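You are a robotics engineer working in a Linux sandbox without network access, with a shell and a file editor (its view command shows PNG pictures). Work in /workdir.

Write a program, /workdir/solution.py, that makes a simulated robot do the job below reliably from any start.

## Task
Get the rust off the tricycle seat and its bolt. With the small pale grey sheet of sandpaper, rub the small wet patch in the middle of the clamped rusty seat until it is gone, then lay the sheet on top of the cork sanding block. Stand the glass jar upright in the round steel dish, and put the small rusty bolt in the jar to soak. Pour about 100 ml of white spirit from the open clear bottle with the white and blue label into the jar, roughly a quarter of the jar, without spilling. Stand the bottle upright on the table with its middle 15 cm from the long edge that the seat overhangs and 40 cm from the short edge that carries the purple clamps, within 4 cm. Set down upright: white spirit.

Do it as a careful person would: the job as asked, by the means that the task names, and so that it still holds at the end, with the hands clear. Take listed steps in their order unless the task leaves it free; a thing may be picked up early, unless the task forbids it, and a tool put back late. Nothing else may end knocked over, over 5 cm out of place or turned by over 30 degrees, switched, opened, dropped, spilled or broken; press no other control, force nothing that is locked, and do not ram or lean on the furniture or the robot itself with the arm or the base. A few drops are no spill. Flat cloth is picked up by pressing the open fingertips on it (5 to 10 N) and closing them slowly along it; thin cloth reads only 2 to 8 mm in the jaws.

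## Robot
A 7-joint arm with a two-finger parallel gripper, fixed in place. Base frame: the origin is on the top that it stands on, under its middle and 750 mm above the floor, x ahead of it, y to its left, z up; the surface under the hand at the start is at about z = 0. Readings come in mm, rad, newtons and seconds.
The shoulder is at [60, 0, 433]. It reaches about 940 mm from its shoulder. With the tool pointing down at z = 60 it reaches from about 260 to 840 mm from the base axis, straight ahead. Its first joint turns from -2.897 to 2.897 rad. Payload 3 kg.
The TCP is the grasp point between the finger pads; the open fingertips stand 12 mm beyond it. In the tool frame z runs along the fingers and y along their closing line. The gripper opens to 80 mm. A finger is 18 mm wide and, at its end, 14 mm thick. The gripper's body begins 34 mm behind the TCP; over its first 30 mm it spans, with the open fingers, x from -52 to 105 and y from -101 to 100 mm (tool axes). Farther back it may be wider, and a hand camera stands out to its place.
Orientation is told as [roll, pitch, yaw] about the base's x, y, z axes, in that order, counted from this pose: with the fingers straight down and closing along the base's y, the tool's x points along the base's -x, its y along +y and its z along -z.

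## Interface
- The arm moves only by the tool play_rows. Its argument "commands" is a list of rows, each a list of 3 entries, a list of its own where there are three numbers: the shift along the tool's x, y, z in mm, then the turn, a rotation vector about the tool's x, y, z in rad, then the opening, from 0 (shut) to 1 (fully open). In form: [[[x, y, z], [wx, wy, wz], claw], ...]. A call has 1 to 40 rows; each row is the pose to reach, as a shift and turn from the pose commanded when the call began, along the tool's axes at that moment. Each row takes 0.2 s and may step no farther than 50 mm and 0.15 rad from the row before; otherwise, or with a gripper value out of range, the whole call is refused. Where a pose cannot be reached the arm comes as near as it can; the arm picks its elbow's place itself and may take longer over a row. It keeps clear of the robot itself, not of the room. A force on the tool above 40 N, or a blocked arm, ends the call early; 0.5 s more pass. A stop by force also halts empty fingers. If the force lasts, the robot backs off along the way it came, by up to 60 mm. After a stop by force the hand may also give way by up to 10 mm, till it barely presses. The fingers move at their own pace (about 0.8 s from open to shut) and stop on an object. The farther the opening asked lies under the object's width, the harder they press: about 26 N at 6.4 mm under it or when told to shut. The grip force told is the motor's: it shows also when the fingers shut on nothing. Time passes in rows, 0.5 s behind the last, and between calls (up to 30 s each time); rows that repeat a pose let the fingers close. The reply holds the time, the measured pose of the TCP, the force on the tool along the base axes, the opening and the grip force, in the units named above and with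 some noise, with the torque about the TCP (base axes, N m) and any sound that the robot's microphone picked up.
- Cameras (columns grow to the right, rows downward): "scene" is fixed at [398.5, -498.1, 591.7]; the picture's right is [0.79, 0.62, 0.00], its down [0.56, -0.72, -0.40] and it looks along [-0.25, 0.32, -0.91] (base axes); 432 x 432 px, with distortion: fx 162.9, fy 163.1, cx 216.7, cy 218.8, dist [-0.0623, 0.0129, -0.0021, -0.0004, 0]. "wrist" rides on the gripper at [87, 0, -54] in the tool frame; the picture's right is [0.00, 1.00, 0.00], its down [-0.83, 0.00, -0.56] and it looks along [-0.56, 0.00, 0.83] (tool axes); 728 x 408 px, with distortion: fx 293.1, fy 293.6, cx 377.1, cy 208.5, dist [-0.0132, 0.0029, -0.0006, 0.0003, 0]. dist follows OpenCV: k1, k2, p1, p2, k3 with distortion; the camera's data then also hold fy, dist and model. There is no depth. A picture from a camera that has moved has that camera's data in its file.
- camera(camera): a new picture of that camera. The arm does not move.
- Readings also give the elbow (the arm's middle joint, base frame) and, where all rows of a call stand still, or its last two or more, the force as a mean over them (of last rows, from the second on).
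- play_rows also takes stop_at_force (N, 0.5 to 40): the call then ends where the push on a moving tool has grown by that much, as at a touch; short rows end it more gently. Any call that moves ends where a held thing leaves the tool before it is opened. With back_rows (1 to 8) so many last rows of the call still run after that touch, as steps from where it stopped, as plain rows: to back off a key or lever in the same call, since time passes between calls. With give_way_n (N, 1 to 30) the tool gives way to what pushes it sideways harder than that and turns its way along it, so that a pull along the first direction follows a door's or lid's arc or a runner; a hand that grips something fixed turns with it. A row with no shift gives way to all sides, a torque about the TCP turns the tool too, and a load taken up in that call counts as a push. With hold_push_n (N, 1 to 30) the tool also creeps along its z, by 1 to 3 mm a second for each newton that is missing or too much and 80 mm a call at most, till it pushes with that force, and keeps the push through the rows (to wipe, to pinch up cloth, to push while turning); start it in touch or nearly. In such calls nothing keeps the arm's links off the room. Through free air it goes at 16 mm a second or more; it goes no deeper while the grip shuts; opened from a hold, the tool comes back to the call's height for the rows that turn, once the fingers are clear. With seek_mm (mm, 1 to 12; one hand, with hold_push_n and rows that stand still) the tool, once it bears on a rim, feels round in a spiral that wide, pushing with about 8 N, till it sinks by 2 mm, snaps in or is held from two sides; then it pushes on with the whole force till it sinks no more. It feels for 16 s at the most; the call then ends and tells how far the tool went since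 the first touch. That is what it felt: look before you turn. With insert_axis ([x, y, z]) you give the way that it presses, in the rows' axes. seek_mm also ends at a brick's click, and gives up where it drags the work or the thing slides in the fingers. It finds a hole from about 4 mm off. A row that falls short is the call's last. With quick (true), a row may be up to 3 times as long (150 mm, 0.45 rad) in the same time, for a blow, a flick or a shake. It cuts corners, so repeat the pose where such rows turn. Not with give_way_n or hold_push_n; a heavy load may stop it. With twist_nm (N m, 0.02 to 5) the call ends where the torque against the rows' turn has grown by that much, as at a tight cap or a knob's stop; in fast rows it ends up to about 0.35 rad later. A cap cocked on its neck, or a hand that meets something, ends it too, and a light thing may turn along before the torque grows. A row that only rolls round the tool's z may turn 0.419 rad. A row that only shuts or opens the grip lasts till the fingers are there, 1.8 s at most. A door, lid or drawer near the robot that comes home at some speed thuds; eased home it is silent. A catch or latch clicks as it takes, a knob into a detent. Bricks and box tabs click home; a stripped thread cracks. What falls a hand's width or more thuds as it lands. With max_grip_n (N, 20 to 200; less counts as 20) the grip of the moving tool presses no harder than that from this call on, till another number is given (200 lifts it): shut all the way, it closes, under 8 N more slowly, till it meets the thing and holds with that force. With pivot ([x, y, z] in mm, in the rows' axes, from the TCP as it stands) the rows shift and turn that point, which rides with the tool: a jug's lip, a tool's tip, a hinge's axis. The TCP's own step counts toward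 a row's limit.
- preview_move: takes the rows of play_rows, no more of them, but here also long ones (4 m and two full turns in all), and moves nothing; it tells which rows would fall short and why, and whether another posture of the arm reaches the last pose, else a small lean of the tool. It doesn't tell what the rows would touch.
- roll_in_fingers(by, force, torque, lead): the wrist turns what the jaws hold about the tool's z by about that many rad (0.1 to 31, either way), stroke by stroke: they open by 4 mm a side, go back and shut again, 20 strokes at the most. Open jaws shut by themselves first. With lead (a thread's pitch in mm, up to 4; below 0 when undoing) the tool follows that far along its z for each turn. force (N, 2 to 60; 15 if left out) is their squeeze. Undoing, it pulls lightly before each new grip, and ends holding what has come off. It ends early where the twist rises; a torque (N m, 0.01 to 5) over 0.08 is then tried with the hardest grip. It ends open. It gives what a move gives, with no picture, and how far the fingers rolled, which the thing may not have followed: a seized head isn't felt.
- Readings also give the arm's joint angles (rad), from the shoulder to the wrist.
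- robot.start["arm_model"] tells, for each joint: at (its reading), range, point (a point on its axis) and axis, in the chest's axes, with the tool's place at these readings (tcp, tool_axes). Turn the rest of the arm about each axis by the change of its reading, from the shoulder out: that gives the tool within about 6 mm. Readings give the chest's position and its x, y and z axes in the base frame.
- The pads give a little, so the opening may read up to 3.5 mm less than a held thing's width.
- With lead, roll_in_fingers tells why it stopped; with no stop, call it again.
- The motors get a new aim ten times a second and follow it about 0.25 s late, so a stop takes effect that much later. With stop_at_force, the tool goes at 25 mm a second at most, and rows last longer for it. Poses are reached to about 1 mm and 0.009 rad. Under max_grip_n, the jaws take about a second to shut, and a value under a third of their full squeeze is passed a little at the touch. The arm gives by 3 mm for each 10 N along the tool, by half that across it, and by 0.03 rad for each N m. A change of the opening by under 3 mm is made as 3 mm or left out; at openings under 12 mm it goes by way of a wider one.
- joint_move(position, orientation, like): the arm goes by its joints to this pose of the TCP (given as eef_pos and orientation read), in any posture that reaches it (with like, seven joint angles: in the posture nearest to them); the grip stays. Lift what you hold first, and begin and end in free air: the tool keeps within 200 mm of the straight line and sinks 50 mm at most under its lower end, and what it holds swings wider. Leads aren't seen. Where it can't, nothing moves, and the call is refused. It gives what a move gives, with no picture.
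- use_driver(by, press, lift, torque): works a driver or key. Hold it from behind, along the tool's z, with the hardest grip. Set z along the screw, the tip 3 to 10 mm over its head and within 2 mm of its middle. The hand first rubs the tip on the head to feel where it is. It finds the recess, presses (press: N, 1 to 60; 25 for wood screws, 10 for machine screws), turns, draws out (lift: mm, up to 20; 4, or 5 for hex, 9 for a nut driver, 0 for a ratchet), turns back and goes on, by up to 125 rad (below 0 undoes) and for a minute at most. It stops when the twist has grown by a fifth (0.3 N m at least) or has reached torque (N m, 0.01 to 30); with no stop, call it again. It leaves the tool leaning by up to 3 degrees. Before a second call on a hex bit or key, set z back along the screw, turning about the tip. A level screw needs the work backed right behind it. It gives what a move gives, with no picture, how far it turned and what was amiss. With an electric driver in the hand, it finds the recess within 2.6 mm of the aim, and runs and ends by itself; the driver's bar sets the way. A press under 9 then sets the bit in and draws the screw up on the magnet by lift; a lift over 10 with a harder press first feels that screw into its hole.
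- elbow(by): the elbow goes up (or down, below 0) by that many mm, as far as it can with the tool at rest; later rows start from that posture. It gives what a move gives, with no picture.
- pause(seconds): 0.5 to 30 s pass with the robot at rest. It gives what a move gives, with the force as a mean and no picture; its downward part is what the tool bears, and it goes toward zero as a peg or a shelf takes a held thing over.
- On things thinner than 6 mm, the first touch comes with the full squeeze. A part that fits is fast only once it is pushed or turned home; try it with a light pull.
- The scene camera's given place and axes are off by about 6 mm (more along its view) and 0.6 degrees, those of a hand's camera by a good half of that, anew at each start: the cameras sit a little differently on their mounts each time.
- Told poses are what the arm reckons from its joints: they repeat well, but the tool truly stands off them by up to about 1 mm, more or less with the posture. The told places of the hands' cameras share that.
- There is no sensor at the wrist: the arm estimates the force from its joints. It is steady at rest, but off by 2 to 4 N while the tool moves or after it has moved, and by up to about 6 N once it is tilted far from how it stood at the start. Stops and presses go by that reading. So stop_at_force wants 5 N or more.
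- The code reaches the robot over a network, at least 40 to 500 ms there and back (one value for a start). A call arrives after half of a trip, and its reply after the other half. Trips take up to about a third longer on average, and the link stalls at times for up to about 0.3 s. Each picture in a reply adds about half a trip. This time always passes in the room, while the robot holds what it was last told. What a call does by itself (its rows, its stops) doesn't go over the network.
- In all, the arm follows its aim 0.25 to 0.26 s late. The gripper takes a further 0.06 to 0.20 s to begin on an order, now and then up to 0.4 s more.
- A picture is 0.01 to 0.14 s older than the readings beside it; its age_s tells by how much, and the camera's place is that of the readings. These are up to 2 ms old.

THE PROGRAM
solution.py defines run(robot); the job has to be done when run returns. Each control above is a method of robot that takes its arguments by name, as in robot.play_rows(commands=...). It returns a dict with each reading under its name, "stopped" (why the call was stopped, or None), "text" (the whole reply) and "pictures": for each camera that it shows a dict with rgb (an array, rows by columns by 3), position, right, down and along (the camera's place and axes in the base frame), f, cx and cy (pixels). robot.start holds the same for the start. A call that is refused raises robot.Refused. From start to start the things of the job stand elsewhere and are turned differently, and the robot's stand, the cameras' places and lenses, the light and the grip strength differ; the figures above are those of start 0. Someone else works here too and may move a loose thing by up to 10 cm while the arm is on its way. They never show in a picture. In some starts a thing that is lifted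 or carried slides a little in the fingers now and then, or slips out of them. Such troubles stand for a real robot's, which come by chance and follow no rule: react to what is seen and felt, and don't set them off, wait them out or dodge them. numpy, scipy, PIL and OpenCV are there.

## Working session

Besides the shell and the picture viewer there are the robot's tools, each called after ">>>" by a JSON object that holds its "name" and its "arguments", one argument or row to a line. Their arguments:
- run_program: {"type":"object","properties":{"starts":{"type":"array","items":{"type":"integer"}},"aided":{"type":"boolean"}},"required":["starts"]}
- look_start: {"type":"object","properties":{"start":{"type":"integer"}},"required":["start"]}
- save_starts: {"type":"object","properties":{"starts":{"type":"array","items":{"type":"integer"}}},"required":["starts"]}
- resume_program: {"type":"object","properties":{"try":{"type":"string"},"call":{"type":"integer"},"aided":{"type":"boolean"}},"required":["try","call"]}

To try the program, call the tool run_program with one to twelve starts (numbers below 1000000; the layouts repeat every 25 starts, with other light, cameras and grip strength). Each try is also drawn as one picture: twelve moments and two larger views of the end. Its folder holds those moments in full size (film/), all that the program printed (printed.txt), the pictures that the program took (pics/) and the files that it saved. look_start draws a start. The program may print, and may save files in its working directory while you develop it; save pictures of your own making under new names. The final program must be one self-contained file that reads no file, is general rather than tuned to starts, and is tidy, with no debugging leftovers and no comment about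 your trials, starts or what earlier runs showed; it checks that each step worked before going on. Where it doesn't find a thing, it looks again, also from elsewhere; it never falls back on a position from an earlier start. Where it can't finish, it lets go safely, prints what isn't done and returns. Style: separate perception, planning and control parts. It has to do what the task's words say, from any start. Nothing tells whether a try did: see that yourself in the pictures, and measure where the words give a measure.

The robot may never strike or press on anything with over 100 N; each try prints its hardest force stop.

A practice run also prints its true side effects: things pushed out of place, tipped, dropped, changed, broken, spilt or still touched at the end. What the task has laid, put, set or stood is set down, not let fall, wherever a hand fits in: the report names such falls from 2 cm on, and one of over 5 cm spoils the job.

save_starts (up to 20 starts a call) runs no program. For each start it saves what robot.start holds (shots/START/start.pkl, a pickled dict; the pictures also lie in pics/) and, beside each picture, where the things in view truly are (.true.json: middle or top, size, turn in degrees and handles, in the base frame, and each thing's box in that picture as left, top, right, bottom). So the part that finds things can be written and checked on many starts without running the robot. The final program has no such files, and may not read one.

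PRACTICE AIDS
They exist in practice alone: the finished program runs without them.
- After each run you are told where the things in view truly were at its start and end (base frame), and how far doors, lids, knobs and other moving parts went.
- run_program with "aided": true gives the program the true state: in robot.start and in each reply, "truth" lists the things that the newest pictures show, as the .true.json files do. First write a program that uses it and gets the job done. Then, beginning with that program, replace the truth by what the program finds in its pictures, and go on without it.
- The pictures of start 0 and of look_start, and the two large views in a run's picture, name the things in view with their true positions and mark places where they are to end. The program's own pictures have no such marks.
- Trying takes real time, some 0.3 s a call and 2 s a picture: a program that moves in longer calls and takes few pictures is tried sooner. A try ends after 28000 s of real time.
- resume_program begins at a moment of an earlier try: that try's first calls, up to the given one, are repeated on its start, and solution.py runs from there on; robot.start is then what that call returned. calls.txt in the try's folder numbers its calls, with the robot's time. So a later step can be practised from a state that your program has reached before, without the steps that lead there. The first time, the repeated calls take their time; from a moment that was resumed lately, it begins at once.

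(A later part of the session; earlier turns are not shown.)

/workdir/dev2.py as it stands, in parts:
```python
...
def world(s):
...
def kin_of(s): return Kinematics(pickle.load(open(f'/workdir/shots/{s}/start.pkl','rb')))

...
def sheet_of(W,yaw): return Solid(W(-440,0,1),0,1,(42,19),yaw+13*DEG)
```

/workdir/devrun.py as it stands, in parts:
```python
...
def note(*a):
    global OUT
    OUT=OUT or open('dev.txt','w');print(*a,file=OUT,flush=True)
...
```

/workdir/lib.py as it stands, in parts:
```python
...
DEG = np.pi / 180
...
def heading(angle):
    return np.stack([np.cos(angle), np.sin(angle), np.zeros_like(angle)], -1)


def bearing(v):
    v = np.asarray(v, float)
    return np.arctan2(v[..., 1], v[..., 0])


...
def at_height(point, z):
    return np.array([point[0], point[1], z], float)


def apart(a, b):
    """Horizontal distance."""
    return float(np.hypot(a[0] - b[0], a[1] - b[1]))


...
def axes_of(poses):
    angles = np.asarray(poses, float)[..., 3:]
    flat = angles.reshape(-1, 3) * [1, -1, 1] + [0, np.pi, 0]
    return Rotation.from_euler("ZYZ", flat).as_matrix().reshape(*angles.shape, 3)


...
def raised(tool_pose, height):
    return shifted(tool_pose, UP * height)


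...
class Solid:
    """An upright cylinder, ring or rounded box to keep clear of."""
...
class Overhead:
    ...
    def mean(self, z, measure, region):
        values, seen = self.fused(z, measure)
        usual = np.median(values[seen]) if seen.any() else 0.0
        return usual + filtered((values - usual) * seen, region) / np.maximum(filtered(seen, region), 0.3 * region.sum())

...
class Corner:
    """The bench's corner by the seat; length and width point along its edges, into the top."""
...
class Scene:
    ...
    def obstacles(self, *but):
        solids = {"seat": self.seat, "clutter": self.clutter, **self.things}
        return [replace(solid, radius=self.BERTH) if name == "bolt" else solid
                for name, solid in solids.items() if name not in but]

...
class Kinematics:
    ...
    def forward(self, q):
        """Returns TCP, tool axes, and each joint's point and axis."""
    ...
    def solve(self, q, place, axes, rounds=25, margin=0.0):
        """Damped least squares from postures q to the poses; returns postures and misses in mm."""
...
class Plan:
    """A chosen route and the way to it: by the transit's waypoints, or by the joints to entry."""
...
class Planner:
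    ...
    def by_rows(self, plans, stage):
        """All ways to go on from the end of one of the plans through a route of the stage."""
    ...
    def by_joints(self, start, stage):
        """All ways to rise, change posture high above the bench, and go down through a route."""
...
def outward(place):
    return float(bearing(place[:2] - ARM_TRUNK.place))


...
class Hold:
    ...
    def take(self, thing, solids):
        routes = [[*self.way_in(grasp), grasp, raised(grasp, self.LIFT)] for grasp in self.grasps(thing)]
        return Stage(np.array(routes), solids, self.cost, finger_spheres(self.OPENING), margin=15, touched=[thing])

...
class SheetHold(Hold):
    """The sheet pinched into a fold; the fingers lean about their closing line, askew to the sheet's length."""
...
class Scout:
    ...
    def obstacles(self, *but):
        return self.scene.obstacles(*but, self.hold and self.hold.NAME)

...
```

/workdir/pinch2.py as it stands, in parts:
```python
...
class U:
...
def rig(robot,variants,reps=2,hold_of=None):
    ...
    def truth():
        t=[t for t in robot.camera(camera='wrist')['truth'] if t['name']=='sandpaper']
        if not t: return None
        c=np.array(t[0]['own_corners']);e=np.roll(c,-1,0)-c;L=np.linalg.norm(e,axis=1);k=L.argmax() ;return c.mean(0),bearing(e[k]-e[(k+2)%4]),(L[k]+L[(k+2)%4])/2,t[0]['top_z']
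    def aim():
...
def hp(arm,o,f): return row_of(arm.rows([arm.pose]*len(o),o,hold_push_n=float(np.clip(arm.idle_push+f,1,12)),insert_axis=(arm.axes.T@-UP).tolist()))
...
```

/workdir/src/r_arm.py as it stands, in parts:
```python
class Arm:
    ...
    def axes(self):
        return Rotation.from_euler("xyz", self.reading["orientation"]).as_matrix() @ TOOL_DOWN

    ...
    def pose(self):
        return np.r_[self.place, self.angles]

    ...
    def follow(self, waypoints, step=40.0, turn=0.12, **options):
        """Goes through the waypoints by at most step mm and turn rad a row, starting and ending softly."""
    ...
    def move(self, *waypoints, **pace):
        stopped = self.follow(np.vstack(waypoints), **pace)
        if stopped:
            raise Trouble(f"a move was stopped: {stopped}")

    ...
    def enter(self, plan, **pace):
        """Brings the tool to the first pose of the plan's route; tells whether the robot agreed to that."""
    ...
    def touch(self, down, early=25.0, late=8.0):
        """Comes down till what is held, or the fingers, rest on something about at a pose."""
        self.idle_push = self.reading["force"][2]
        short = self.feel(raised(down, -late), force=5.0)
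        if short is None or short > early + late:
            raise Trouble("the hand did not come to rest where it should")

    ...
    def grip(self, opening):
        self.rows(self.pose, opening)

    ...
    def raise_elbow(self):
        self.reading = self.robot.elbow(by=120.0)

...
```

```bash
cd /workdir; ls runs/058_start187; for r in 055 056 057 058; do echo == $r; grep -v -E "^#|plan|jump" runs/${r}_start187/dev.txt | cut -c1-170 | head -14; done; cat src/k_kin.py
```

```text
calls.txt
dev.txt
film
film.png
log
pics
printed.txt
solution.py
== 055
view [1.5, -1.0, 2.2] [0.09, 0.07, 0.04] [24.7  8.8 96. ] 50.0 [0.06, 0.23, 0.45]
near [2.1, -1.5, 0.6] [0.19, 0.17, -0.02] [ 0.2 -0.2 25.5] 50.0 [-0.18, -0.12, -0.3]
pause [2.1, -1.4, 0.8] [0.2, 0.16, -0.05] [ 0.1 -0.2 25.6] 50.0 [-0.06, -0.12, -0.3]
8 [1.6, -1.5, 0.9] [0.11, 0.18, -0.01] [ 0.2 -0.5  7.8] 50.0 [0.03, 0.17, 0.4]
pause [1.6, -1.6, 0.9] [0.11, 0.18, 0.0] [ 0.1 -0.4  7.9] 50.0 [0.07, 0.17, 0.29]
5 [1.0, -0.8, 0.7] [0.0, 0.05, 0.03] [0.  0.7 4.9] 50.0 [-0.12, -0.0, -0.3]
pause [1.0, -0.8, 0.7] [-0.01, 0.03, 0.04] [0.1 0.7 5. ] 50.0 [-0.12, -0.12, -0.3]
  touch 1.7 w 50.0 F [1.0, -0.8, 0.7] -> [1.7, -0.5, 3.5]
touch [1.7, -0.5, 3.5] [0.22, 0.07, -0.06] [0.1 0.2 1.7] 50.0 [0.07, 0.17, 0.29]
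pause [1.4, -0.6, 1.5] [0.12, 0.09, -0.01] [0.2 0.2 1.8] 50.0 [0.07, 0.17, 0.29]
press 3 [1.5, -0.9, 1.2] [0.1, 0.08, 0.0] [ 0.2 -0.3  1.8] 50.0 [0.07, -0.12, -0.2]
press 5 [2.2, -2.1, 0.8] [0.16, 0.16, -0.18] [0. 0. 2.] 50.0 [0.07, -0.12, -0.2]
press 7 [0.5, 0.6, 14.8] [0.08, -0.03, -0.01] [ 0.2 -0.1  1.6] 50.0 [-0.1, -0.23, 0.29]
press 7 [1.4, -1.5, 1.4] [0.17, -0.02, -0.02] [-0.1  0.5  2.2] 50.0 [0.07, 0.23, -0.2]
== 056
view [0.3, -0.5, -0.2] [  0.5   0.9 100.8] 50.0 [0.24, 0.32, 0.04, 2.87, 0.26, -0.05, -3.37]
near [0.3, 0.0, 0.8] [ 0.3  0.1 24.4] 50.0 [0.18, 0.65, 0.08, 2.74, 0.2, -0.25, -3.34]
  touch 1.8 w 50.0 F [0.3, 0.0, 0.8] -> [0.6, -1.1, 0.4]
touch [0.6, -1.1, 0.4] [-0.2 -0.3  1.8] 50.0 [0.17, 0.74, 0.08, 2.7, 0.18, -0.3, -3.33]
pause [0.6, -1.0, 0.1] [-0.1 -0.3  1.9] 50.0 [0.17, 0.74, 0.08, 2.7, 0.18, -0.3, -3.33]
  STOP stopped in row 3: the force on the tool passed its limit at 40 N (the readings are from after the stop); the commanded p press [-439.3   -0.6   13.7]
Traceback (most recent call last):
  File "solution.py", line 13, in run
    arm.press([arm.pose]*3,f);s(f'press {f}')
    ~~~~~~~~~^^^^^^^^^^^^^^^^
  File "/workdir/lib.py", line 1795, in press
    raise Trouble(f"pressing was stopped: {stopped}")
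lib.Trouble: pressing was stopped: stopped in row 3: the force on the tool passed its limit at 40 N (the readings are from after the stop); the commanded pose is now the 

== 057
view [0.6, -0.3, -0.2] 100.5 50.0 None {}
near [0.2, -0.2, 1.2] 25.0 50.0 None {}
  touch 1.8 w 50.0 F [0.2, -0.2, 1.2] -> [0.7, -0.9, 0.4]
touch [0.7, -0.9, 0.4] 1.8 50.0 stopped in row 11: the force on the tool changed by as much as was asked; the commanded pose now lies on the row's line, as far along as t
pause [0.8, -0.9, 0.3] 1.8 50.0 None {'mean force': [0.72, -0.89, 0.32]}
clock: 146.9
eef_pos: [379.8, 69.7, 13.8]
orientation: [0.0, 0.0, -2.894]
force: [0.8, -0.9, 0.3]
mean force: [0.72, -0.89, 0.32]
moment: [0.03, 0.12, 0.0]
gripper_width: 50.0
grip_force: 0.0
joint angles: [0.173, 0.737, 0.07, 2.702, 0.159, -0.298, -3.316]
== 058
table [0.2, 0.8, 0.1, 2.8, 0.1, -0.4, -3.3] 4N 4/3@0.7 4/3@0.7 3/3@0.7 4/3@0.7 | 7N 6/7@0.5 7/7@0.5 7/7@0.5 7/7@0.5
elbow-40 [0.6, 0.9, -0.5, 2.6, -1.0, -0.5, -2.2] 4N STOP1/5@2.8 23/4@1.6 3/5@1.8 3/4@2.1 | 7N 2/7@2.0 STOP6/7@1.7 STOP6/7@1.7 STOP7/7@1.8
elbow-60 [0.6, 0.8, -0.5, 2.7, -0.9, -0.5, -2.5] 4N 2/4@1.9 2/5@2.0 2/4@1.7 1/4@1.8 | 7N STOP2/8@1.7 3/7@2.2 2/7@2.0 STOP3/11@2.7
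open30 [0.6, 0.9, -0.5, 2.7, -0.8, -0.5, -2.6] 4N 1/4@2.0 16/4@1.7 2/4@2.1 14/4@1.7 | 7N STOP3/7@1.9 2/7@2.3 3/6@2.3 STOP1/10@2.1
open64 [0.4, 0.8, -0.3, 2.8, -0.4, -0.5, -3.0] 4N 2/5@2.3 3/3@1.8 2/4@1.8 1/4@1.8 | 7N 3/7@2.2 STOP1/7@1.9 STOP2/7@1.6 STOP2/7@1.5
class Kinematics:
    """Forward and inverse kinematics of the arm, for many postures at once."""

    STRAIGHT_ELBOW, LEVER = 0.47, 300.0

    def __init__(self, start):
        model = start["arm_model"]
        chest = np.array(start["chest axes"], float)
        origin = np.array(start["chest position"], float)
        self.home = np.array(model["at"], float)
        self.low, self.high = np.array(model["range"], float).T
        self.points = origin + np.array(model["point"]) @ chest
        self.axes = unit(np.array(model["axis"]) @ chest)
        self.tcp = origin + np.array(model["tcp"]) @ chest
        self.tool = Rotation.from_matrix((np.array(model["tool_axes"]) @ chest).T).as_matrix()
        self.shoulder = self.points[0]
        self.cross = np.array([np.cross(np.eye(3), a) for a in self.axes])

    def forward(self, q):
        """Returns TCP, tool axes, and each joint's point and axis."""
        q = np.atleast_2d(q) - self.home
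        count = len(q)
        rot, shift = np.tile(np.eye(3), (count, 1, 1)), np.zeros((count, 3))
        points, axes = np.empty((count, 7, 3)), np.empty((count, 7, 3))
        for j, cross in enumerate(self.cross):
            points[:, j] = rot @ self.points[j] + shift
            axes[:, j] = rot @ self.axes[j]
            angle = q[:, j, None, None]
            rot = rot @ (np.eye(3) + np.sin(angle) * cross + (1 - np.cos(angle)) * (cross @ cross))
            shift = points[:, j] - rot @ self.points[j]
        return rot @ self.tcp + shift, rot @ self.tool, points, axes

    def jacobian(self, tcp, points, axes):
        return np.concatenate([np.cross(axes, tcp[:, None] - points) / self.LEVER, axes], 2)

    def solve(self, q, place, axes, rounds=25, margin=0.0):
        """Damped least squares from postures q to the poses; returns postures and misses in mm."""
        q = np.array(np.atleast_2d(q), float)
        for step in range(rounds + 1):
            tcp, tool, points, joint_axes = self.forward(q)
            error = np.hstack([(place - tcp) / self.LEVER, rotvec(axes @ tool.transpose(0, 2, 1))])
            miss = self.LEVER * np.linalg.norm(error, axis=1)
            if step == rounds or miss.max() < 0.05:
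                return q, miss
            jac = self.jacobian(tcp, points, joint_axes)
            for _ in range(2):
                gram = jac.transpose(0, 2, 1) @ jac + 1e-3 * np.eye(6)
                change = (jac @ np.linalg.solve(gram, error[..., None]))[..., 0]
                blocked = (((q <= self.low + margin) & (change < 0))
                           | ((q >= self.high - margin) & (change > 0)))
                if not blocked.any():
                    break
                jac = jac * ~blocked[..., None]
            change /= np.maximum(1, np.abs(change).max(1, keepdims=True) / 0.5)
            q = np.clip(q + change, self.low + margin, self.high - margin)

    def agility(self, q):
        """How freely the tool can move in its hardest direction."""
        tcp, _, points, axes = self.forward(q)
        jac = self.jacobian(tcp, points, axes)
        return np.sqrt(np.linalg.eigvalsh(jac.transpose(0, 2, 1) @ jac)[:, 0].clip(0))

    def ease(self, q):
        """1 or more where no joint is near its end, the elbow is bent and the wrist free; 0 where that is lost."""
        slack = np.minimum(q - self.low, self.high - q).min(-1)
        wrist = 0.1 + q[:, 5] / 0.45
        straight = wrist < 1
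        if straight.any():
            wrist[straight] = np.maximum(wrist[straight], (self.agility(q[straight]) - 0.08) / 0.15)
        return np.min([slack / 0.3, 0.1 + (q[:, 3] - self.STRAIGHT_ELBOW) / 0.5, wrist], 0)

    def swivel(self, q):
        """0 with the elbow on top, 1 with the arm lying on its side."""
        return self.forward(q)[3][:, 3, 2] ** 2

    def postures(self, poses):
        """Several postures for each pose; returns the poses' indices and the postures."""
        arms = [(0.0, 0.3, 0.0), (-0.6, 0.3, 0.6), (0.6, 0.3, -0.6), (-0.9, 0.9, 1.3), (0.9, 0.9, -1.3)]
        seeds = np.array([(*arm, 1.9, twist, 1.2, roll) for arm in arms for twist in (-1.6, 0.0, 1.6)
                          for roll in (-2.3, 0.6)])
        indices = np.repeat(np.arange(len(poses)), len(seeds))
        q = np.tile(seeds, (len(poses), 1))
        q[:, 0] += bearing(poses[indices, :3] - self.shoulder)
        q, miss = self.solve(q, poses[indices, :3], axes_of(poses[indices]), 30, 0.25)
        kept = []
        for k in np.flatnonzero(miss < 1):
            if all(indices[j] != indices[k] or np.abs(q[j] - q[k]).max() > 0.3 for j in kept[-len(seeds):]):
                kept.append(k)
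        return indices[kept], q[kept]
```

```bash
cd /workdir; cat src/p_plan.py
```

```text
def finger_spheres(opening):
    """The two fingers, as (x, y, z, radius) in tool axes."""
    return np.array([(0, side * (opening / 2 + y), z, radius) for side in (-1, 1)
                     for y, z, radius in ((7, 3, 10), (11, -13, 11), (20, -26, 11))], float)


@dataclass
class Stage:
    """Alternative routes for one piece of work, with what is carried and what is in the way."""
    routes: np.ndarray
    solids: list
    costs: np.ndarray = 0.0
    load: np.ndarray = field(default_factory=lambda: finger_spheres(FULL_OPENING))
    heights: tuple = (0.0, 200.0, 350.0)
    margin: float = 25.0
    may_jump: bool = True
    touched: list = field(default_factory=list)
    release: int = -1
    load_after: np.ndarray = None

    @property
    def on_the_way(self):
        """Things that a route may touch are kept clear of on the way to it."""
        return replace(self, solids=self.solids + self.touched)


@dataclass
class Plan:
    """A chosen route and the way to it: by the transit's waypoints, or by the joints to entry."""
    index: int
    route: np.ndarray
    posture: np.ndarray
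    mark: float = 0.0
    transit: np.ndarray = None
    entry: np.ndarray = None
    before: "Plan" = None


def hand_spheres():
    """The gripper, its camera and the arm's last link, as (x, y, z, radius) in tool axes."""
    body = [(x * side, y, z, 0) for x, z in ((24, -34), (30, -70), (30, -105))
            for side in (-1, 1) for y in np.linspace(-101, 101, 9)]
    camera = [(x, y, z, 0) for x in (60, 110) for y in (-18, 18) for z in (-50, -85)]
    box = [(-52, y, z, 0) for y in (-20, 20) for z in (-50, -85)]
    link = [(0, 0, -130, 48), (0, 0, -170, 50), (0, -60, -132, 32), (0, 0, -225, 55)]
    return np.array(body + camera + box + link, float)


def least_distance(points, centres, radii):
    """From each point to the nearest of some spheres, for many postures at once."""
    return (np.linalg.norm(points[:, :, None] - centres[:, None], axis=3) - radii).min(2)


class Planner:
    """Chooses routes and postures that keep the arm in reach, off its joint ends and off the room."""

    HAND = hand_spheres()
    # Spheres by their offsets along the fifth and sixth joint's axes, or the second's, and their radii.
    FOREARM = np.array([(0, 0, 58), (0, 75, 55), (-90, 70, 35), (-90, 0, 45), (-180, 30, 60), (-270, 0, 65), (-360, 0, 70)])
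    SHOULDER = np.array([(offset, 90) for offset in (-75, -37, 0, 37, 75)])
    UPPER_ARM_RADIUS, LEAST_CLEARANCE = 80.0, 3.0
    JUMP_HEIGHT = 360.0
    HIGH_REACH = (320.0, 720.0)
    BEAM = 12
    GOOD_MARK = 1.1

    def __init__(self, kinematics):
        self.kin = kinematics
        self.dead_ends, self.refused = [], []

    def clearance(self, q, stage):
        """The least distance of the arm, the hand and its load from the room and from the robot itself."""
        tcp, tool, points, axes = self.kin.forward(q)
        spheres = np.vstack([self.HAND, stage.load])
        hand = tcp[:, None] + spheres[:, :3] @ tool.transpose(0, 2, 1)
        forearm = points[:, 4, None] + self.FOREARM[:, :2] @ axes[:, 4:6]
        centres, radii = np.concatenate([hand, forearm], 1), np.r_[spheres[:, 3], self.FOREARM[:, 2]]
        load = slice(len(self.HAND), len(spheres))
        distance = centres[..., 2].copy()
        distance[:, load] = least_distance(hand[:, load], forearm, self.FOREARM[:, 2])
        shoulder = points[:, 1, None] + self.SHOULDER[:, :1] * axes[:, 1, None]
        distance = np.minimum(distance, least_distance(centres, shoulder, self.SHOULDER[:, 1]))
        for solid in [*stage.solids, STAND_PLATE, STAND_MAST, ARM_TRUNK]:
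            distance = np.minimum(distance, solid.distance(centres))
        upper_arm = np.stack([(points[:, 1] + points[:, 2]) / 2, points[:, 2], points[:, 3]], 1)
        return np.minimum((distance - radii).min(1), STAND_MAST.distance(upper_arm).min(1) - self.UPPER_ARM_RADIUS)

    def rate(self, q, stage):
        """A mark of up to 1 for each posture; at 0 or below it cannot be used."""
        room = (self.clearance(q, stage) - self.LEAST_CLEARANCE) / stage.margin
        off_dead_ends = [5 * np.abs(q - end)[:, 1:].max(1) - 0.5 for end in self.dead_ends]
        return np.min([room, self.kin.ease(q), *off_dead_ends], 0).clip(max=1)

    def trace(self, q, routes, stage, usable=True, leaving=False):
        """Follows the routes from postures q; returns the last postures and marks, -inf where it does not go.

        When leaving, the first stretch does not count as long as it gets no worse."""
        q, least, total, count = q.copy(), np.ones(len(q)) * usable, np.ones(len(q)), np.ones(len(q))
        leaving, best = np.full(len(q), leaving), self.rate(q, stage)
        for leg in range(routes.shape[1] - 1):
            first, change = routes[:, leg], routes[:, leg + 1] - routes[:, leg]
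            steps = np.ceil(np.maximum(np.linalg.norm(change[:, :3], axis=1) / 25,
                                       np.abs(change[:, 3:]).max(1) / 0.15))
            for step in range(1, int(steps.max()) + 1):
                live = np.flatnonzero((least > 0) & (steps >= step))
                if len(live):
                    here = first[live] + change[live] * step / steps[live, None]
                    q[live], miss = self.kin.solve(q[live], here[:, :3], axes_of(here), 3)
                    marks = np.where(miss < 3, self.rate(q[live], stage), -np.inf)
                    best[live] = np.maximum(best[live], marks)
                    leaving[live] &= marks > best[live] - 0.05
                    least[live] = np.minimum(least[live], np.where(leaving[live], 1, marks))
                    total[live] += marks
                    count[live] += 1
        least = np.minimum(least, best)
        return q, np.where(least > 0, 1 + 0.4 * np.log(least.clip(1e-3)) + 0.5 * total / count, -np.inf)

    def work_through(self, q, transits, routes, stage):
        """Traces the transits and then the routes, with the load left behind where it is released."""
        parts = [(transits, stage.on_the_way), (routes, stage)]
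        if stage.load_after is not None:
            parts[1:] = [(routes[:, :stage.release + 1], stage),
                         (routes[:, stage.release:], replace(stage, load=stage.load_after))]
        marks = np.full(len(q), np.inf)
        for waypoints, part in parts:
            q, new_marks = self.trace(q, waypoints, part, marks > -np.inf, waypoints is transits)
            marks = np.minimum(marks, new_marks)
        return q, marks

    def swing(self, first, last, height, long_way):
        """Waypoints from pose to pose: up to a height, round the shoulder, and down."""
        hub = self.kin.shoulder[:2]
        ends = np.array([first, last])
        angles = bearing(ends[:, :2] - hub)
        twist = wrap(ends[1, 3] - ends[0, 3] - angles[1] + angles[0])
        ends[1, 3] = ends[0, 3] + angles[1] - angles[0] + twist - long_way * np.copysign(2 * np.pi, twist)
        way = np.linspace(ends[0], ends[1], 6)
        radii = np.linspace(*np.linalg.norm(ends[:, :2] - hub, axis=1), 6)
        if height > ends[:, 2].min():
            radii = np.clip(radii, *self.HIGH_REACH)
        way[:, :2] = hub + radii[:, None] * heading(np.linspace(*angles, 6))[:, :2]
        way[:, 2] = np.maximum(way[:, 2], height)
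        return np.vstack([ends[0], way, ends[1]])

    def by_rows(self, plans, stage):
        """All ways to go on from the end of one of the plans through a route of the stage."""
        options = []
        for plan, index, long_way in itertools.product(plans, range(len(stage.routes)), (0, 1)):
            first, last = plan.route[-1], stage.routes[index][0]
            for height in {max(height, min(first[2], last[2])) for height in stage.heights}:
                transit = self.swing(first, last, height, long_way)
                if abs(transit[-1, 3] - transit[0, 3]) < 1.7 * np.pi:
                    route = stage.routes[index] + (transit[-1] - last)
                    options.append(Plan(index, route, plan.posture, plan.mark, transit, before=plan))
        q, marks = self.work_through(*map(np.array, zip(*[(plan.posture, plan.transit, plan.route)
                                                          for plan in options])), stage)
        for plan, posture, mark in zip(options, q, marks):
            change = np.abs(np.diff(plan.transit, axis=0))
            plan.posture = posture
            plan.mark += mark - change[:, :3].sum() / 8000 - change[:, 3:].sum() / 60
        return [plan for plan, mark in zip(options, marks) if mark > -np.inf]

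    def aloft(self, poses, farther=0.0):
        """The poses, moved to where the arm is free to change its posture."""
        poses = poses.copy()
        outward = poses[..., :2] - self.kin.shoulder[:2]
        radius = np.linalg.norm(outward, axis=-1, keepdims=True)
        poses[..., :2] += outward * (np.clip(radius + farther, *self.HIGH_REACH) / radius - 1)
        poses[..., 2] = np.maximum(poses[..., 2], self.JUMP_HEIGHT)
        return poses

    def by_joints(self, start, stage):
        """All ways to rise, change posture high above the bench, and go down through a route."""
        here = start.route[-1]
        tops = [self.aloft(here, farther) for farther in (0, 100, 200)]
        ends = [np.r_[top[:4], lean, top[5]] for top in tops for lean in (here[4], 0.0)]
        rises = np.array([[here, via, end] for end in ends for via in (
            np.r_[here[:2], end[2], here[3:]], here, np.r_[end[:2], here[2:]], np.r_[end[:2], here[2] + 40, end[3:]])])
        q, marks = self.trace(np.tile(start.posture, (len(rises), 1)), rises, stage.on_the_way, leaving=True)
        best = np.argmax(marks - 0.02 * np.arange(len(rises)))
        rise, risen, rise_mark = rises[best], q[best], marks[best]
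        if rise_mark == -np.inf:
            return []
        routes = np.concatenate([stage.routes[:, :1], stage.routes], 1)
        routes[:, 0] = self.aloft(routes[:, 0])
        indices, entries = self.kin.postures(routes[:, 0])
        if not len(indices):
            return []
        q, marks = self.work_through(entries, routes[indices, :2], stage.routes[indices], stage)
        effort = 0.25 + np.abs(entries - risen).sum(1) / 60 + max(0.8 - rise_mark, 0)
        for share in np.linspace(0.1, 0.9, 9):
            between = risen + share * (entries - risen)
            marks[self.clearance(between, stage.on_the_way) < 20] = -np.inf
            effort += 0.2 * (self.kin.forward(between)[0][:, 2] < self.JUMP_HEIGHT - 45)
        for refused in self.refused:
            marks[np.abs(entries - refused)[:, :4].max(1) < 0.35] = -np.inf
        return [Plan(index, routes[index], q[k], start.mark + marks[k] - effort[k], rise, entries[k], start)
                for k, index in enumerate(indices) if marks[k] > -np.inf]

    def detours(self, start, stage):
        """Plans that only bring the hand to other free places near by, to set out from."""
        here = start.route[-1]
        shifts = [np.zeros(3), *heading(around(8)) * 130]
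        ways = np.array([[here, raised(here, rise), here + np.r_[shift + UP * rise, turn, 0, 0]]
                         for rise in (0, 90, 180) for shift in shifts for turn in (0.0, -0.8, 0.8)])
        q, marks = self.trace(np.tile(start.posture, (len(ways), 1)), ways, stage.on_the_way, leaving=True)
        marks += self.rate(q, stage.on_the_way) - 2.5
        return self.best_few([Plan(-1, way[-1:], posture, mark, way)
                              for way, posture, mark in zip(ways, q, marks) if mark > -np.inf])

    def best_few(self, plans):
        beam = []
        for plan in sorted(plans, key=lambda plan: -plan.mark):
            if len(beam) < self.BEAM and all(np.abs(plan.posture - kept.posture).max() > 0.25 for kept in beam):
                beam.append(plan)
        return beam

    def search(self, beam, stages):
        """How many of the stages can be done one after another, and the best plan for the last of them."""
        for depth, stage in enumerate(stages):
            plans = self.by_rows(beam, stage)
            if stage.may_jump:
                plans += [plan for before in beam[:2] for plan in self.by_joints(before, stage)]
            if not plans:
                return depth, beam[0]
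            costs = np.broadcast_to(stage.costs, len(stage.routes))
            for plan in plans:
                plan.mark -= costs[plan.index] + 0.5 * self.kin.swivel(plan.posture)[0]
            beam = self.best_few(plans)
        return len(stages), beam[0]

    def best_way(self, starts, ways):
        """The index of the way that goes farthest and best, and the plan for its first stage, or None."""
        results = []
        for stages in ways:
            to_beat = self.GOOD_MARK * len(stages) - np.min(stages[0].costs)
            if any(depth == len(stages) and plan.mark > to_beat for depth, plan in results):
                break
            results.append(self.search(starts, stages))
        way = max(range(len(results)), key=lambda k: (results[k][0], results[k][1].mark))
        depth, plan = results[way]
        for _ in range(depth - 1):
            plan = plan.before
        return way, plan if depth else None

    def choose(self, here, q, ways):
        """Of several ways, each a list of stages, the index of the best and the plan for its first stage."""
        start = Plan(-1, here[None], q)
        way, plan = self.best_way([start], ways)
        if plan is None and not ways[0][0].may_jump and (starts := self.detours(start, ways[0][0])):
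            way, plan = self.best_way(starts, ways)
        if plan is None:
            raise NoWay("there is no clear way for the arm")
        if plan.before is not start:
            plan.transit = np.vstack([plan.before.transit, plan.transit])
        return way, plan
```

```bash
cd /workdir; cat > sprag.py <<'EOF'
from dev2 import *
kin=kin_of(0)
def mobility(q,arm=0.1):
    tcp,tool,P,A=[v[0] for v in kin.forward(np.array(q,float))];tip=(tcp+tool[:,2]*12)/1e3;P=P/1e3;z=tool[:,2]
    # (link index, place, mass, inertia)
    bodies=[(0,P[1],5,0.01),(1,(P[1]+P[2])/2,0.65,0.02),(2,(P[2]+P[3])/2,3.2,0.03),(3,P[3]*0.75+P[4]*0.25,3.6,0.025),(4,P[4]*0.9+P[3]*0.1,1.2,0.025),(5,P[5]*0.3+P[6]*0.7,1.7,0.004),(6,tip-z*0.16,0.75,0.01),(6,tip-z*0.09,0.9,0.003)]
    M=np.eye(7)*arm
    for k,p,m,I in bodies:
        Jv=np.cross(A,p-P);Jv[k+1:]=0;Jw=A.copy();Jw[k+1:]=0;M+=m*Jv@Jv.T+I*Jw@Jw.T
    J=np.cross(A,tip-P);W=J.T@np.linalg.solve(M,J);C=J.T@(J/np.array([4500,4500,3500,3500,2000,2000,2000])[:,None])
    return W,C,tip
def show(n,q):
    o=[]
    for a in (0.1,1.0):
        W,C,tip=mobility(q,a);out=heading(bearing(tip-[0.06,0,0]));o+=[1/W[2,2],np.linalg.norm(W[2,:2])/W[2,2],W[2]@out/W[2,2]]
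    print(n,np.round(q,2),f"r {np.hypot(*tip[:2])*1e3:.0f} z {tip[2]*1e3:.0f}",np.round(o,2),'C',np.round([C[2,2]*1e6,C[2]@out/C[2,2]],2))
if __name__=='__main__':
    show('B',[0.17,0.74,0.08,2.7,0.18,-0.3,-3.33]);show('B',[0.6,0.9,-0.5,2.6,-1.0,-0.5,-2.2]);show('B',[0.4,0.8,-0.3,2.8,-0.4,-0.5,-3.0])
    for r in (386,402,430,466,520,600):
        for lean in (0,20,-20):
            q,m=kin.solve([0,.7,0,2.5,0,0,0],np.array([r,0,12.]),axes_of(pose(np.zeros(3),0,lean*DEG)));show(f'lean{lean}',q[0])
    q=np.array([1.4,-0.6,-2.3,2.7,-1.5,0.4,-2.1]);t,R=kin.forward(q)[:2]
    for z in np.linspace(t[0,2],12,10): q,m=kin.solve(q,at_height(t[0],z),R[0])
    show('S',q[0])
EOF
python sprag.py
```

```text
B [ 0.17  0.74  0.08  2.7   0.18 -0.3  -3.33] r 386 z 1 [10.04  1.05  1.05 20.97  1.24  1.24] C [28.36  1.76]
B [ 0.6  0.9 -0.5  2.6 -1.  -0.5 -2.2] r 367 z -7 [ 9.15  0.81  0.61 22.33  1.03  1.  ] C [24.94  1.5 ]
B [ 0.4  0.8 -0.3  2.8 -0.4 -0.5 -3. ] r 343 z 5 [ 9.69  0.92  0.89 24.35  1.11  1.1 ] C [21.58  1.66]
lean0 [-0.    0.74 -0.    2.7  -0.   -0.31 -0.  ] r 386 z -0 [10.02  1.05  1.05 21.03  1.24  1.24] C [28.22  1.77]
lean20 [-0.18  0.67  0.21  2.84  0.24 -0.58 -0.25] r 392 z 48 [ 6.83  0.99  0.98 17.2   1.2   1.19] C [34.04  1.54]
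lean-20 [-0.    0.68 -0.    2.54 -0.    0.27 -0.  ] r 382 z 1 [14.75  0.41  0.41 25.09  1.06  1.06] C [24.    1.76]
lean0 [-0.    0.74 -0.    2.67 -0.   -0.26 -0.  ] r 402 z -0 [ 9.89  1.07  1.07 19.83  1.25  1.25] C [31.16  1.75]
lean20 [-0.07  0.7   0.1   2.79  0.17 -0.58 -0.16] r 406 z 39 [ 6.54  0.97  0.97 16.13  1.17  1.17] C [37.34  1.51]
lean-20 [-0.    0.69 -0.    2.5  -0.    0.3  -0.  ] r 398 z 1 [14.08  0.43  0.43 23.42  1.07  1.07] C [26.88  1.72]
lean0 [-0.    0.74 -0.    2.6  -0.   -0.19 -0.  ] r 430 z -0 [ 9.6   1.09  1.09 17.92  1.24  1.24] C [36.92  1.68]
lean20 [-0.11  0.75  0.13  2.71  0.18 -0.58 -0.19] r 433 z 28 [ 6.14  0.95  0.94 14.66  1.14  1.14] C [43.14  1.45]
lean-20 [-0.    0.71 -0.    2.41 -0.    0.37 -0.  ] r 426 z 1 [13.    0.44  0.44 20.89  1.07  1.07] C [32.45  1.64]
lean0 [-0.    0.74 -0.    2.5  -0.   -0.1  -0.  ] r 466 z 0 [ 9.2   1.1   1.1  15.83  1.21  1.21] C [45.37  1.58]
lean20 [-0.11  0.82  0.14  2.6   0.18 -0.58 -0.2 ] r 468 z 14 [ 5.65  0.91  0.91 13.01  1.1   1.1 ] C [51.89  1.37]
lean-20 [-0.    0.74 -0.    2.3  -0.    0.45 -0.  ] r 462 z 1 [11.83  0.44  0.44 18.26  1.04  1.04] C [40.54  1.52]
lean0 [-0.    0.78 -0.    2.34 -0.    0.02 -0.  ] r 520 z 0 [ 8.59  1.08  1.08 13.41  1.14  1.14] C [60.08  1.41]
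lean20 [-0.    0.89 -0.    2.44 -0.   -0.54 -0.  ] r 524 z 1 [ 5.07  0.88  0.88 11.    1.05  1.05] C [68.22  1.25]
lean-20 [-0.    0.8  -0.    2.12 -0.    0.57 -0.  ] r 516 z 1 [10.44  0.43  0.43 15.32  0.98  0.98] C [54.57  1.35]
lean0 [-0.    0.86 -0.    2.08 -0.    0.21 -0.  ] r 600 z 0 [ 7.81  1.03  1.03 10.95  1.03  1.03] C [86.09  1.19]
lean20 [-0.    0.92 -0.    2.22 -0.   -0.34 -0.  ] r 604 z 1 [4.9  0.89 0.89 9.21 0.98 0.98] C [95.03  1.1 ]
lean-20 [-0.    0.92 -0.    1.82 -0.    0.75 -0.  ] r 596 z 1 [ 8.98  0.41  0.41 12.4   0.88  0.88] C [79.43  1.13]
S [ 1.56 -0.95 -2.53  2.48 -1.9   0.48 -1.84] r 386 z 0 [ 8.5   1.13  0.61 20.77  1.06  0.81] C [26.64  1.04]
```

```bash
cd /workdir; cat > pinch4.py <<'EOF'
"""Aided rig: in which postures does a push on the sheet stay steady?"""
from pinch2 import *
def rig4(robot,leans,count):
  try:
    job=Job(robot);sc=job.scene;arm=job.arm;W,yaw,th,fx=world(S);pl=job.scout.planner;rng=np.random.default_rng(S)
    sc.things=dict(th,sheet=replace(sheet_of(W,yaw),place=W(-440,0,0)))
    sc.seat=Solid(W(-622,240,16),85,16);sc.clutter=U(fx);sc.corner=Corner(W(-720,270,0),heading(yaw),heading(yaw-np.pi/2));sc.middle=W(-440,0,0)
    def truth():
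        t=[t for t in robot.camera(camera='wrist')['truth'] if t['name']=='sandpaper']
        if t:
            c=np.array(t[0]['own_corners']);e=np.roll(c,-1,0)-c;L=np.linalg.norm(e,axis=1);k=L.argmax();sc.things['sheet']=replace(sc.things['sheet'],place=at_height(c.mean(0),0),yaw=bearing(e[k]-e[(k+2)%4]))
    arm.grip(50);done=[]
    for n in range(count):
        hold=SheetHold(leans[n%len(leans)]*DEG,0);st=hold.take(sc.things['sheet'],sc.obstacles('sheet'));start=Plan(-1,arm.pose[None],arm.joints)
        plans=pl.by_joints(start,st)+pl.by_rows([start],st)
        if not plans: continue
        far=lambda p:min([np.abs(p.posture-q)[:6].max()+0.5*(l!=hold.lean) for l,q in done]+[1.0])+0.2*rng.random()+0.1*p.mark
        plan=max(plans,key=far);done.append((hold.lean,plan.posture))
        try:
            if not arm.enter(plan): pl.refused.append(plan.entry);continue
            top,near,g,lifted=plan.route;arm.move(near,step=25);arm.touch(g,8);q=arm.joints;res=[]
            for k in range(3):
                s=hp(arm,[50]*5,6.5);r=arm.reading;res.append('STOP' if s else f"{r['force'][2]:.0f}/{r['mean force'][2]:.0f}")
                if s: break
            note(f"lean {hold.lean/DEG:.0f} out {arm.axes[:,2]@heading(outward(g)):.2f} r {apart(g,[0,0]):.0f}",np.round(q,2).tolist(),*res)
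            arm.move(near,top,step=20);truth()
        except Trouble as e:
            note(e)
            with suppress(Trouble): arm.raise_elbow();arm.follow(raised(arm.pose,60),step=15)
  except Exception: note(traceback.format_exc())
EOF
cat > solution.py <<'EOF'
import sys;sys.path.insert(0,"/workdir")
from pinch4 import *
def run(robot):
    rig4(robot,[0,20,-20,0,-35,35],20)
EOF
```

```text
(no output)
```

>>> {"name": "run_program", "arguments": {
  "starts": [275,287,282],
  "aided": true
}}

```text
start 275: the program ran to its end; ended at 287 s after 152 calls; force stops 2, the hardest at 40 N; side effects: none; picture: runs/063_start275/film.png
truly, at the start (base frame, mm): sandpaper middle [354.0, -184.0, 1.0], its own corners [[360.0, -138.0, 0.0], [315.0, -209.0, 0.0], [347.0, -229.0, 0.0], [392.0, -158.0, 0.0]], 100% lying open; sanding block middle [455.0, -281.0, 15.0], turned -117.0 degrees; glass jar middle [332.0, 158.0, 50.0], turned -11.0 degrees; steel parts dish middle [156.0, -243.0, 21.0], turned 32.0 degrees; white spirit bottle middle [367.0, -418.0, 122.0], turned 123.0 degrees; lamp head middle [194.0, -535.0, 218.0], turned to 0.0 degrees (shut -30.0, open 30.0); grey primer can cap middle [165.0, -667.0, 186.0], turned -125.0 degrees; work lamp middle [189.0, -539.0, 142.0], turned 43.0 degrees; cordless drill middle [44.0, -423.0, 146.0], turned -135.0 degrees; red paint can cap middle [108.0, -730.0, 186.0], turned -150.0 degrees; grey primer spray can middle [165.0, -667.0, 90.0], turned -125.0 degrees; battery pack middle [189.0, -539.0, 28.0], turned 43.0 degrees; wing nut middle [87.0, -556.0, 28.0], turned -135.0 degrees; battery pack middle [64.0, -403.0, 28.0], turned -135.0 degrees; red paint spray can middle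 [108.0, -730.0, 90.0], turned -150.0 degrees; tricycle step plate middle [39.0, -605.0, 14.0], turned -135.0 degrees
truly, at the end (base frame, mm): sandpaper middle [349.0, -184.0, 1.0], its own corners [[356.0, -138.0, 0.0], [311.0, -209.0, 0.0], [343.0, -229.0, 0.0], [388.0, -158.0, 0.0]], 100% lying open; sanding block middle [455.0, -281.0, 15.0], turned -117.0 degrees; steel parts dish middle [156.0, -243.0, 21.0], turned 32.0 degrees; white spirit bottle middle [367.0, -418.0, 122.0], turned 123.0 degrees; work table top [43.0, -495.0, 0.0], turned -135.0 degrees; side bar clamp middle [609.0, -51.0, -112.0], turned -122.0 degrees; tricycle seat middle [632.0, -208.0, 8.0], turned -135.0 degrees; battery pack middle [64.0, -403.0, 28.0], turned -135.0 degrees; side clamp jaw middle [627.0, -22.0, -72.0], slid to 45.6 (shut 0.0, open 195.0); cordless drill middle [44.0, -423.0, 146.0], turned -135.0 degrees; work lamp middle [189.0, -539.0, 142.0], turned 43.0 degrees; cordless drill gear slider middle [51.0, -416.0, 238.0], slid to 0.0 (shut 0.0, open 14.0); battery pack middle [189.0, -539.0, 28.0], turned 43.0 degrees; lamp head middle [194.0, -535.0, 218.0], turned to 0.0 degrees (shut -30.0, open 30.0); corner bar clamp middle [729.0, -162.0, -112.0], turned -133.0 degrees
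truly, parts that move: lamp head turns from -30 (shut) to 30 (open) degrees: 0 at the start, 0 to 0 on the way, 0 at the end; side clamp jaw slides from 0 (shut) to 195 (open) mm: 45.6 at the start, 45.6 to 45.6 on the way, 45.6 at the end; side clamp release lever turns from 0 (shut) to 12 (open) degrees: -0 at the start, -0 to -0 on the way, -0 at the end; cordless drill gear slider slides from 0 (shut) to 14 (open) mm: 0 at the start, 0 to 0 on the way, 0 at the end

start 287: the program ran to its end; ended at 149 s after 75 calls; force stops 4, the hardest at 40 N; side effects: none; picture: runs/063_start287/film.png
truly, at the start (base frame, mm): sandpaper middle [380.0, 70.0, 1.0], its own corners [[352.0, 107.0, 0.0], [371.0, 25.0, 0.0], [408.0, 33.0, 0.0], [389.0, 115.0, 0.0]], 100% lying open; sanding block middle [470.0, 56.0, 15.0], turned 13.0 degrees; glass jar middle [107.0, 275.0, 50.0], turned -153.0 degrees; steel parts dish middle [168.0, -203.0, 21.0], turned -82.0 degrees; white spirit bottle middle [498.0, -163.0, 122.0], turned -175.0 degrees; work table top [380.0, -370.0, 0.0], turned -90.0 degrees
truly, at the end (base frame, mm): sandpaper middle [373.0, 77.0, 1.0], its own corners [[347.0, 115.0, 0.0], [362.0, 32.0, 0.0], [399.0, 39.0, 0.0], [384.0, 122.0, 0.0]], 100% lying open; sanding block middle [470.0, 56.0, 15.0], turned 13.0 degrees; glass jar middle [107.0, 275.0, 50.0], turned -153.0 degrees; steel parts dish middle [168.0, -203.0, 21.0], turned -82.0 degrees; rusty bolt middle [262.0, 29.0, 15.0], turned -63.0 degrees; white spirit bottle middle [498.0, -163.0, 122.0], turned -175.0 degrees; tricycle seat middle [594.0, 250.0, 8.0], turned -90.0 degrees; side bar clamp middle [467.0, 345.0, -112.0], turned -77.0 degrees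; side clamp release lever middle [458.0, 383.0, -40.0], turned to -0.0 degrees (shut 0.0, open 12.0); side clamp jaw middle [459.0, 377.0, -72.0], slid to 45.6 (shut 0.0, open 195.0); battery pack middle [330.0, -290.0, 28.0], turned -90.0 degrees; cordless drill middle [330.0, -318.0, 146.0], turned -90.0 degrees; work lamp middle [515.0, -298.0, 142.0], turned 88.0 degrees; corner bar clamp middle [630.0, 351.0, -112.0], turned -88.0 degrees; lamp head middle [515.0, -291.0, 218.0], turned to 0.0 degrees (shut -30.0, open 30.0); side clamp trigger middle [447.0, 430.0, -93.0], turned to -0.0 degrees (shut 0.0, open 17.0)
truly, parts that move: side clamp release lever turns from 0 (shut) to 12 (open) degrees: -0 at the start, -0 to -0 on the way, -0 at the end; side clamp jaw slides from 0 (shut) to 195 (open) mm: 45.6 at the start, 45.6 to 45.6 on the way, 45.6 at the end; lamp button slides from 0 (shut) to 4 (open) mm: -0 at the start, -0 to -0 on the way, -0 at the end; lamp head turns from -30 (shut) to 30 (open) degrees: 0 at the start, 0 to 0 on the way, 0 at the end; side clamp trigger turns from 0 (shut) to 17 (open) degrees: -0 at the start, -0 to -0 on the way, -0 at the end; corner clamp release lever turns from 0 (shut) to 12 (open) degrees: -0 at the start, -0 to -0 on the way, -0 at the end

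start 282: the program ran to its end; ended at 295 s after 139 calls; force stops 4, the hardest at 40 N; side effects: none; picture: runs/063_start282/film.png
truly, at the start (base frame, mm): sandpaper middle [361.0, 177.0, 1.0], its own corners [[315.0, 183.0, 0.0], [386.0, 138.0, 0.0], [406.0, 171.0, 0.0], [335.0, 215.0, 0.0]], 100% lying open; sanding block middle [619.0, 237.0, 15.0], turned 46.0 degrees; glass jar middle [180.0, 319.0, 50.0], turned -161.0 degrees; steel parts dish middle [298.0, -69.0, 21.0], turned -33.0 degrees; white spirit bottle middle [573.0, 106.0, 122.0], turned -45.0 degrees; work table top [672.0, -134.0, 0.0], turned -45.0 degrees; cordless drill gear slider middle [593.0, -126.0, 238.0], slid to 0.0 (shut 0.0, open 14.0); cordless drill reversing slider middle [588.0, -117.0, 158.0], slid to 0.0 (shut 0.0, open 6.0); cordless drill middle [599.0, -133.0, 146.0], turned -45.0 degrees; lamp head middle [712.0, 17.0, 218.0], turned to 0.0 degrees (shut -30.0, open 30.0); cordless drill wire brush middle [702.0, -235.0, 202.0], turned to 0.0 degrees (shut 0.0, open 360.0); battery pack middle [580.0, -113.0, 28.0], turned -45.0 degrees; lamp button middle [700.0, 30.0, 145.0], slid to -0.0 (shut 0.0, open 4.0); work lamp middle [716.0, 12.0, 142.0], turned 133.0 degrees; flat screwdriver middle [619.0, -301.0, 15.0], turned 137.0 degrees; battery pack middle [716.0, 12.0, 28.0], turned 133.0 degrees
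truly, at the end (base frame, mm): sandpaper middle [354.0, 174.0, 1.0], its own corners [[309.0, 180.0, 0.0], [381.0, 136.0, 0.0], [400.0, 169.0, 0.0], [328.0, 212.0, 0.0]], 100% lying open; sanding block middle [619.0, 237.0, 15.0], turned 46.0 degrees; glass jar middle [180.0, 319.0, 50.0], turned -161.0 degrees; steel parts dish middle [298.0, -69.0, 21.0], turned -33.0 degrees; rusty bolt middle [266.0, 148.0, 15.0], turned 42.0 degrees; white spirit bottle middle [573.0, 106.0, 122.0], turned -45.0 degrees; work table top [672.0, -134.0, 0.0], turned -45.0 degrees; tricycle seat middle [385.0, 455.0, 8.0], turned -45.0 degrees; side bar clamp middle [228.0, 433.0, -112.0], turned -32.0 degrees; side clamp release lever middle [195.0, 453.0, -40.0], turned to -0.0 degrees (shut 0.0, open 12.0); side clamp jaw middle [199.0, 450.0, -72.0], slid to 45.6 (shut 0.0, open 195.0); battery pack middle [580.0, -113.0, 28.0], turned -45.0 degrees; cordless drill middle [599.0, -133.0, 146.0], turned -45.0 degrees; work lamp middle [716.0, 12.0, 142.0], turned 133.0 degrees; corner bar clamp middle [339.0, 552.0, -112.0], turned -43.0 degrees; cordless drill gear slider middle [593.0, -126.0, 238.0], slid to 0.0 (shut 0.0, open 14.0)
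truly, parts that move: cordless drill gear slider slides from 0 (shut) to 14 (open) mm: 0 at the start, 0 to 0 on the way, 0 at the end; cordless drill reversing slider slides from 0 (shut) to 6 (open) mm: 0 at the start, 0 to 0 on the way, 0 at the end; lamp head turns from -30 (shut) to 30 (open) degrees: 0 at the start, 0 to 0 on the way, 0 at the end; cordless drill wire brush turns from 0 (shut) to 360 (open) degrees: 0 at the start, 0 to 0 on the way, 0 at the end; lamp button slides from 0 (shut) to 4 (open) mm: -0 at the start, -0 to -0 on the way, -0 at the end; side clamp release lever turns from 0 (shut) to 12 (open) degrees: -0 at the start, -0 to -0 on the way, -0 at the end; side clamp jaw slides from 0 (shut) to 195 (open) mm: 45.6 at the start, 45.6 to 45.6 on the way, 45.6 at the end; corner clamp jaw slides from 0 (shut) to 195 (open) mm: 45.6 at the start, 45.6 to 45.6 on the way, 45.6 at the end
```

```bash
cd /workdir; for s in 275 287 282; do echo == $s; cut -c1-130 runs/063_start$s/dev.txt | tr -d ','; done
```

```text
== 275
lean 0 out 0.00 r 399 [1.47 -1.0 -2.44 2.47 -1.87 0.61 -1.9] 5/8 6/6 15/7
lean 20 out 0.34 r 403 [1.11 -1.26 -2.34 2.57 -2.53 0.81 1.44] 8/8 8/8 8/8
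lean -20 out -0.34 r 394 [-0.49 0.68 -0.04 2.5 0.11 0.31 -0.08] 2/5 -3/4 0/5
lean 0 out 0.00 r 399 [-0.6 0.73 0.07 2.65 0.18 -0.25 -3.3] STOP
a move was stopped: stopped in row 1: the force on the tool passed its limit at 40 N (the readings are from after the stop); the c
lean -35 out -0.57 r 399 [-0.65 0.74 0.07 2.3 -0.09 0.71 0.07] 2/4 2/3 6/4
lean 0 out 0.01 r 396 [0.8 1.2 -0.85 2.5 1.95 0.85 -1.17] 4/6 7/6 6/6
lean 20 out 0.34 r 401 [0.92 1.25 -0.8 2.57 2.55 0.82 -1.48] 7/6 8/8 8/8
lean -20 out -0.34 r 392 [0.65 1.16 -0.87 2.38 1.4 0.98 -0.89] 4/3 3/3 2/3
lean 0 out -0.00 r 396 [0.73 1.13 -0.81 2.49 1.92 0.78 -1.18] 6/6 7/7 8/8
lean -35 out -0.57 r 396 [0.72 1.46 -1.02 2.2 1.33 1.45 -0.82] 3/4 5/5 8/5
lean 0 out -0.00 r 395 [0.99 1.42 -0.93 2.53 2.04 1.09 -1.07] 7/8 7/7 7/7
lean 20 out 0.34 r 400 [1.11 1.45 -0.82 2.61 2.56 0.97 -1.24] 7/6 7/7 7/7
lean -20 out -0.34 r 391 [1.66 -0.92 -2.5 2.41 -1.17 0.69 0.79] 8/7 6/6 6/6
lean 0 out 0.00 r 395 [-1.88 1.16 0.83 2.5 -1.93 0.81 1.16] 4/9 6/8 8/8
lean -35 out -0.57 r 394 [-2.59 -1.22 2.26 2.22 1.13 1.21 -0.75] 6/6 6/6 6/6
lean 0 out -0.00 r 395 [-2.4 -1.15 2.32 2.5 1.93 0.79 -1.19] 7/8 8/9 8/8
lean 20 out 0.34 r 399 [-2.26 -1.23 2.35 2.57 2.54 0.79 -1.51] 8/8 5/8 7/7
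== 287
lean 0 out 0.00 r 386 [0.17 0.74 0.09 2.7 0.22 -0.3 -0.2] STOP
lean -20 out -0.34 r 378 [0.34 0.67 -0.07 2.56 0.24 0.27 -0.18] 10/7 26/6 0/7
lean 0 out 0.00 r 383 [0.13 0.74 0.14 2.7 0.32 -0.31 -0.3] STOP
lean 0 out 0.00 r 381 [0.07 0.76 0.22 2.69 0.48 -0.33 -0.46] STOP
lean -20 out -0.34 r 374 [2.36 -0.94 -2.47 2.46 -1.27 0.71 0.85] 8/8 14/8 0/9
lean 0 out 0.00 r 379 [2.25 -0.96 -2.48 2.52 -1.93 0.57 -1.83] 20/6 -1/7 1/7
lean 0 out -0.00 r 379 [2.26 -0.96 -2.48 2.52 -1.93 0.57 1.31] 7/8 1/6 14/7
lean -20 out 0.34 r 383 [2.24 -0.96 -2.49 2.57 -2.63 0.62 -1.23] 2/9 24/9 4/8
lean 0 out 0.00 r 381 [2.28 -0.96 -2.48 2.52 -1.94 0.57 -1.76] STOP
lean 0 out -0.00 r 381 [2.27 -0.97 -2.48 2.52 -1.93 0.57 -1.77] 0/9 15/9 8/9
== 282
lean 0 out -0.00 r 402 [0.56 0.73 -0.06 2.65 -0.19 -0.24 -0.32] STOP
lean 20 out -0.30 r 396 [0.7 0.68 -0.12 2.51 -0.23 0.28 -3.34] 6/6 14/7 1/7
lean -20 out -0.30 r 396 [0.17 0.72 0.25 2.44 -0.94 0.47 0.3] 1/7 1/6 -0/6
lean 0 out 0.00 r 400 [0.45 0.74 0.17 2.63 0.48 -0.24 -0.91] STOP
lean -35 out 0.51 r 395 [0.72 0.69 -0.19 2.58 2.62 0.78 0.08] STOP
lean 0 out 0.00 r 394 [2.41 -1.11 -2.35 2.5 -1.92 0.75 0.73] 6/6 5/5 6/6
lean 20 out -0.30 r 391 [2.52 -1.16 -2.25 2.4 -1.54 1.1 -2.59] 6/7 6/6 4/5
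lean -20 out 0.31 r 398 [2.09 -1.34 -2.36 2.54 -2.43 0.68 -2.38] 7/7 7/7 7/7
lean 0 out 0.00 r 394 [0.32 0.76 -0.02 2.38 -1.87 -0.01 1.17] 6/6 7/7 7/7
lean -35 out -0.51 r 394 [1.38 0.9 -0.57 2.33 0.55 0.73 -0.69] 4/5 9/7 3/5
lean 0 out -0.00 r 394 [1.46 0.89 -0.55 2.46 1.85 0.44 1.35] 0/7 14/8 STOP
lean 20 out 0.31 r 398 [1.75 1.07 -0.78 2.58 2.44 0.88 -2.12] 7/7 7/7 2/7
lean -20 out -0.30 r 389 [1.74 1.09 -0.78 2.42 1.31 0.76 -1.21] 1/8 9/6 4/6
lean 0 out -0.00 r 393 [0.88 0.76 -0.07 2.4 1.84 0.05 -2.03] 8/7 5/7 8/8
lean -35 out -0.51 r 393 [-1.66 -0.96 2.5 2.32 0.67 0.77 -0.78] 4/6 7/7 8/7
lean 0 out 0.00 r 394 [-1.56 -0.95 2.5 2.47 1.86 0.54 1.38] 0/8 0/6 -0/7
```

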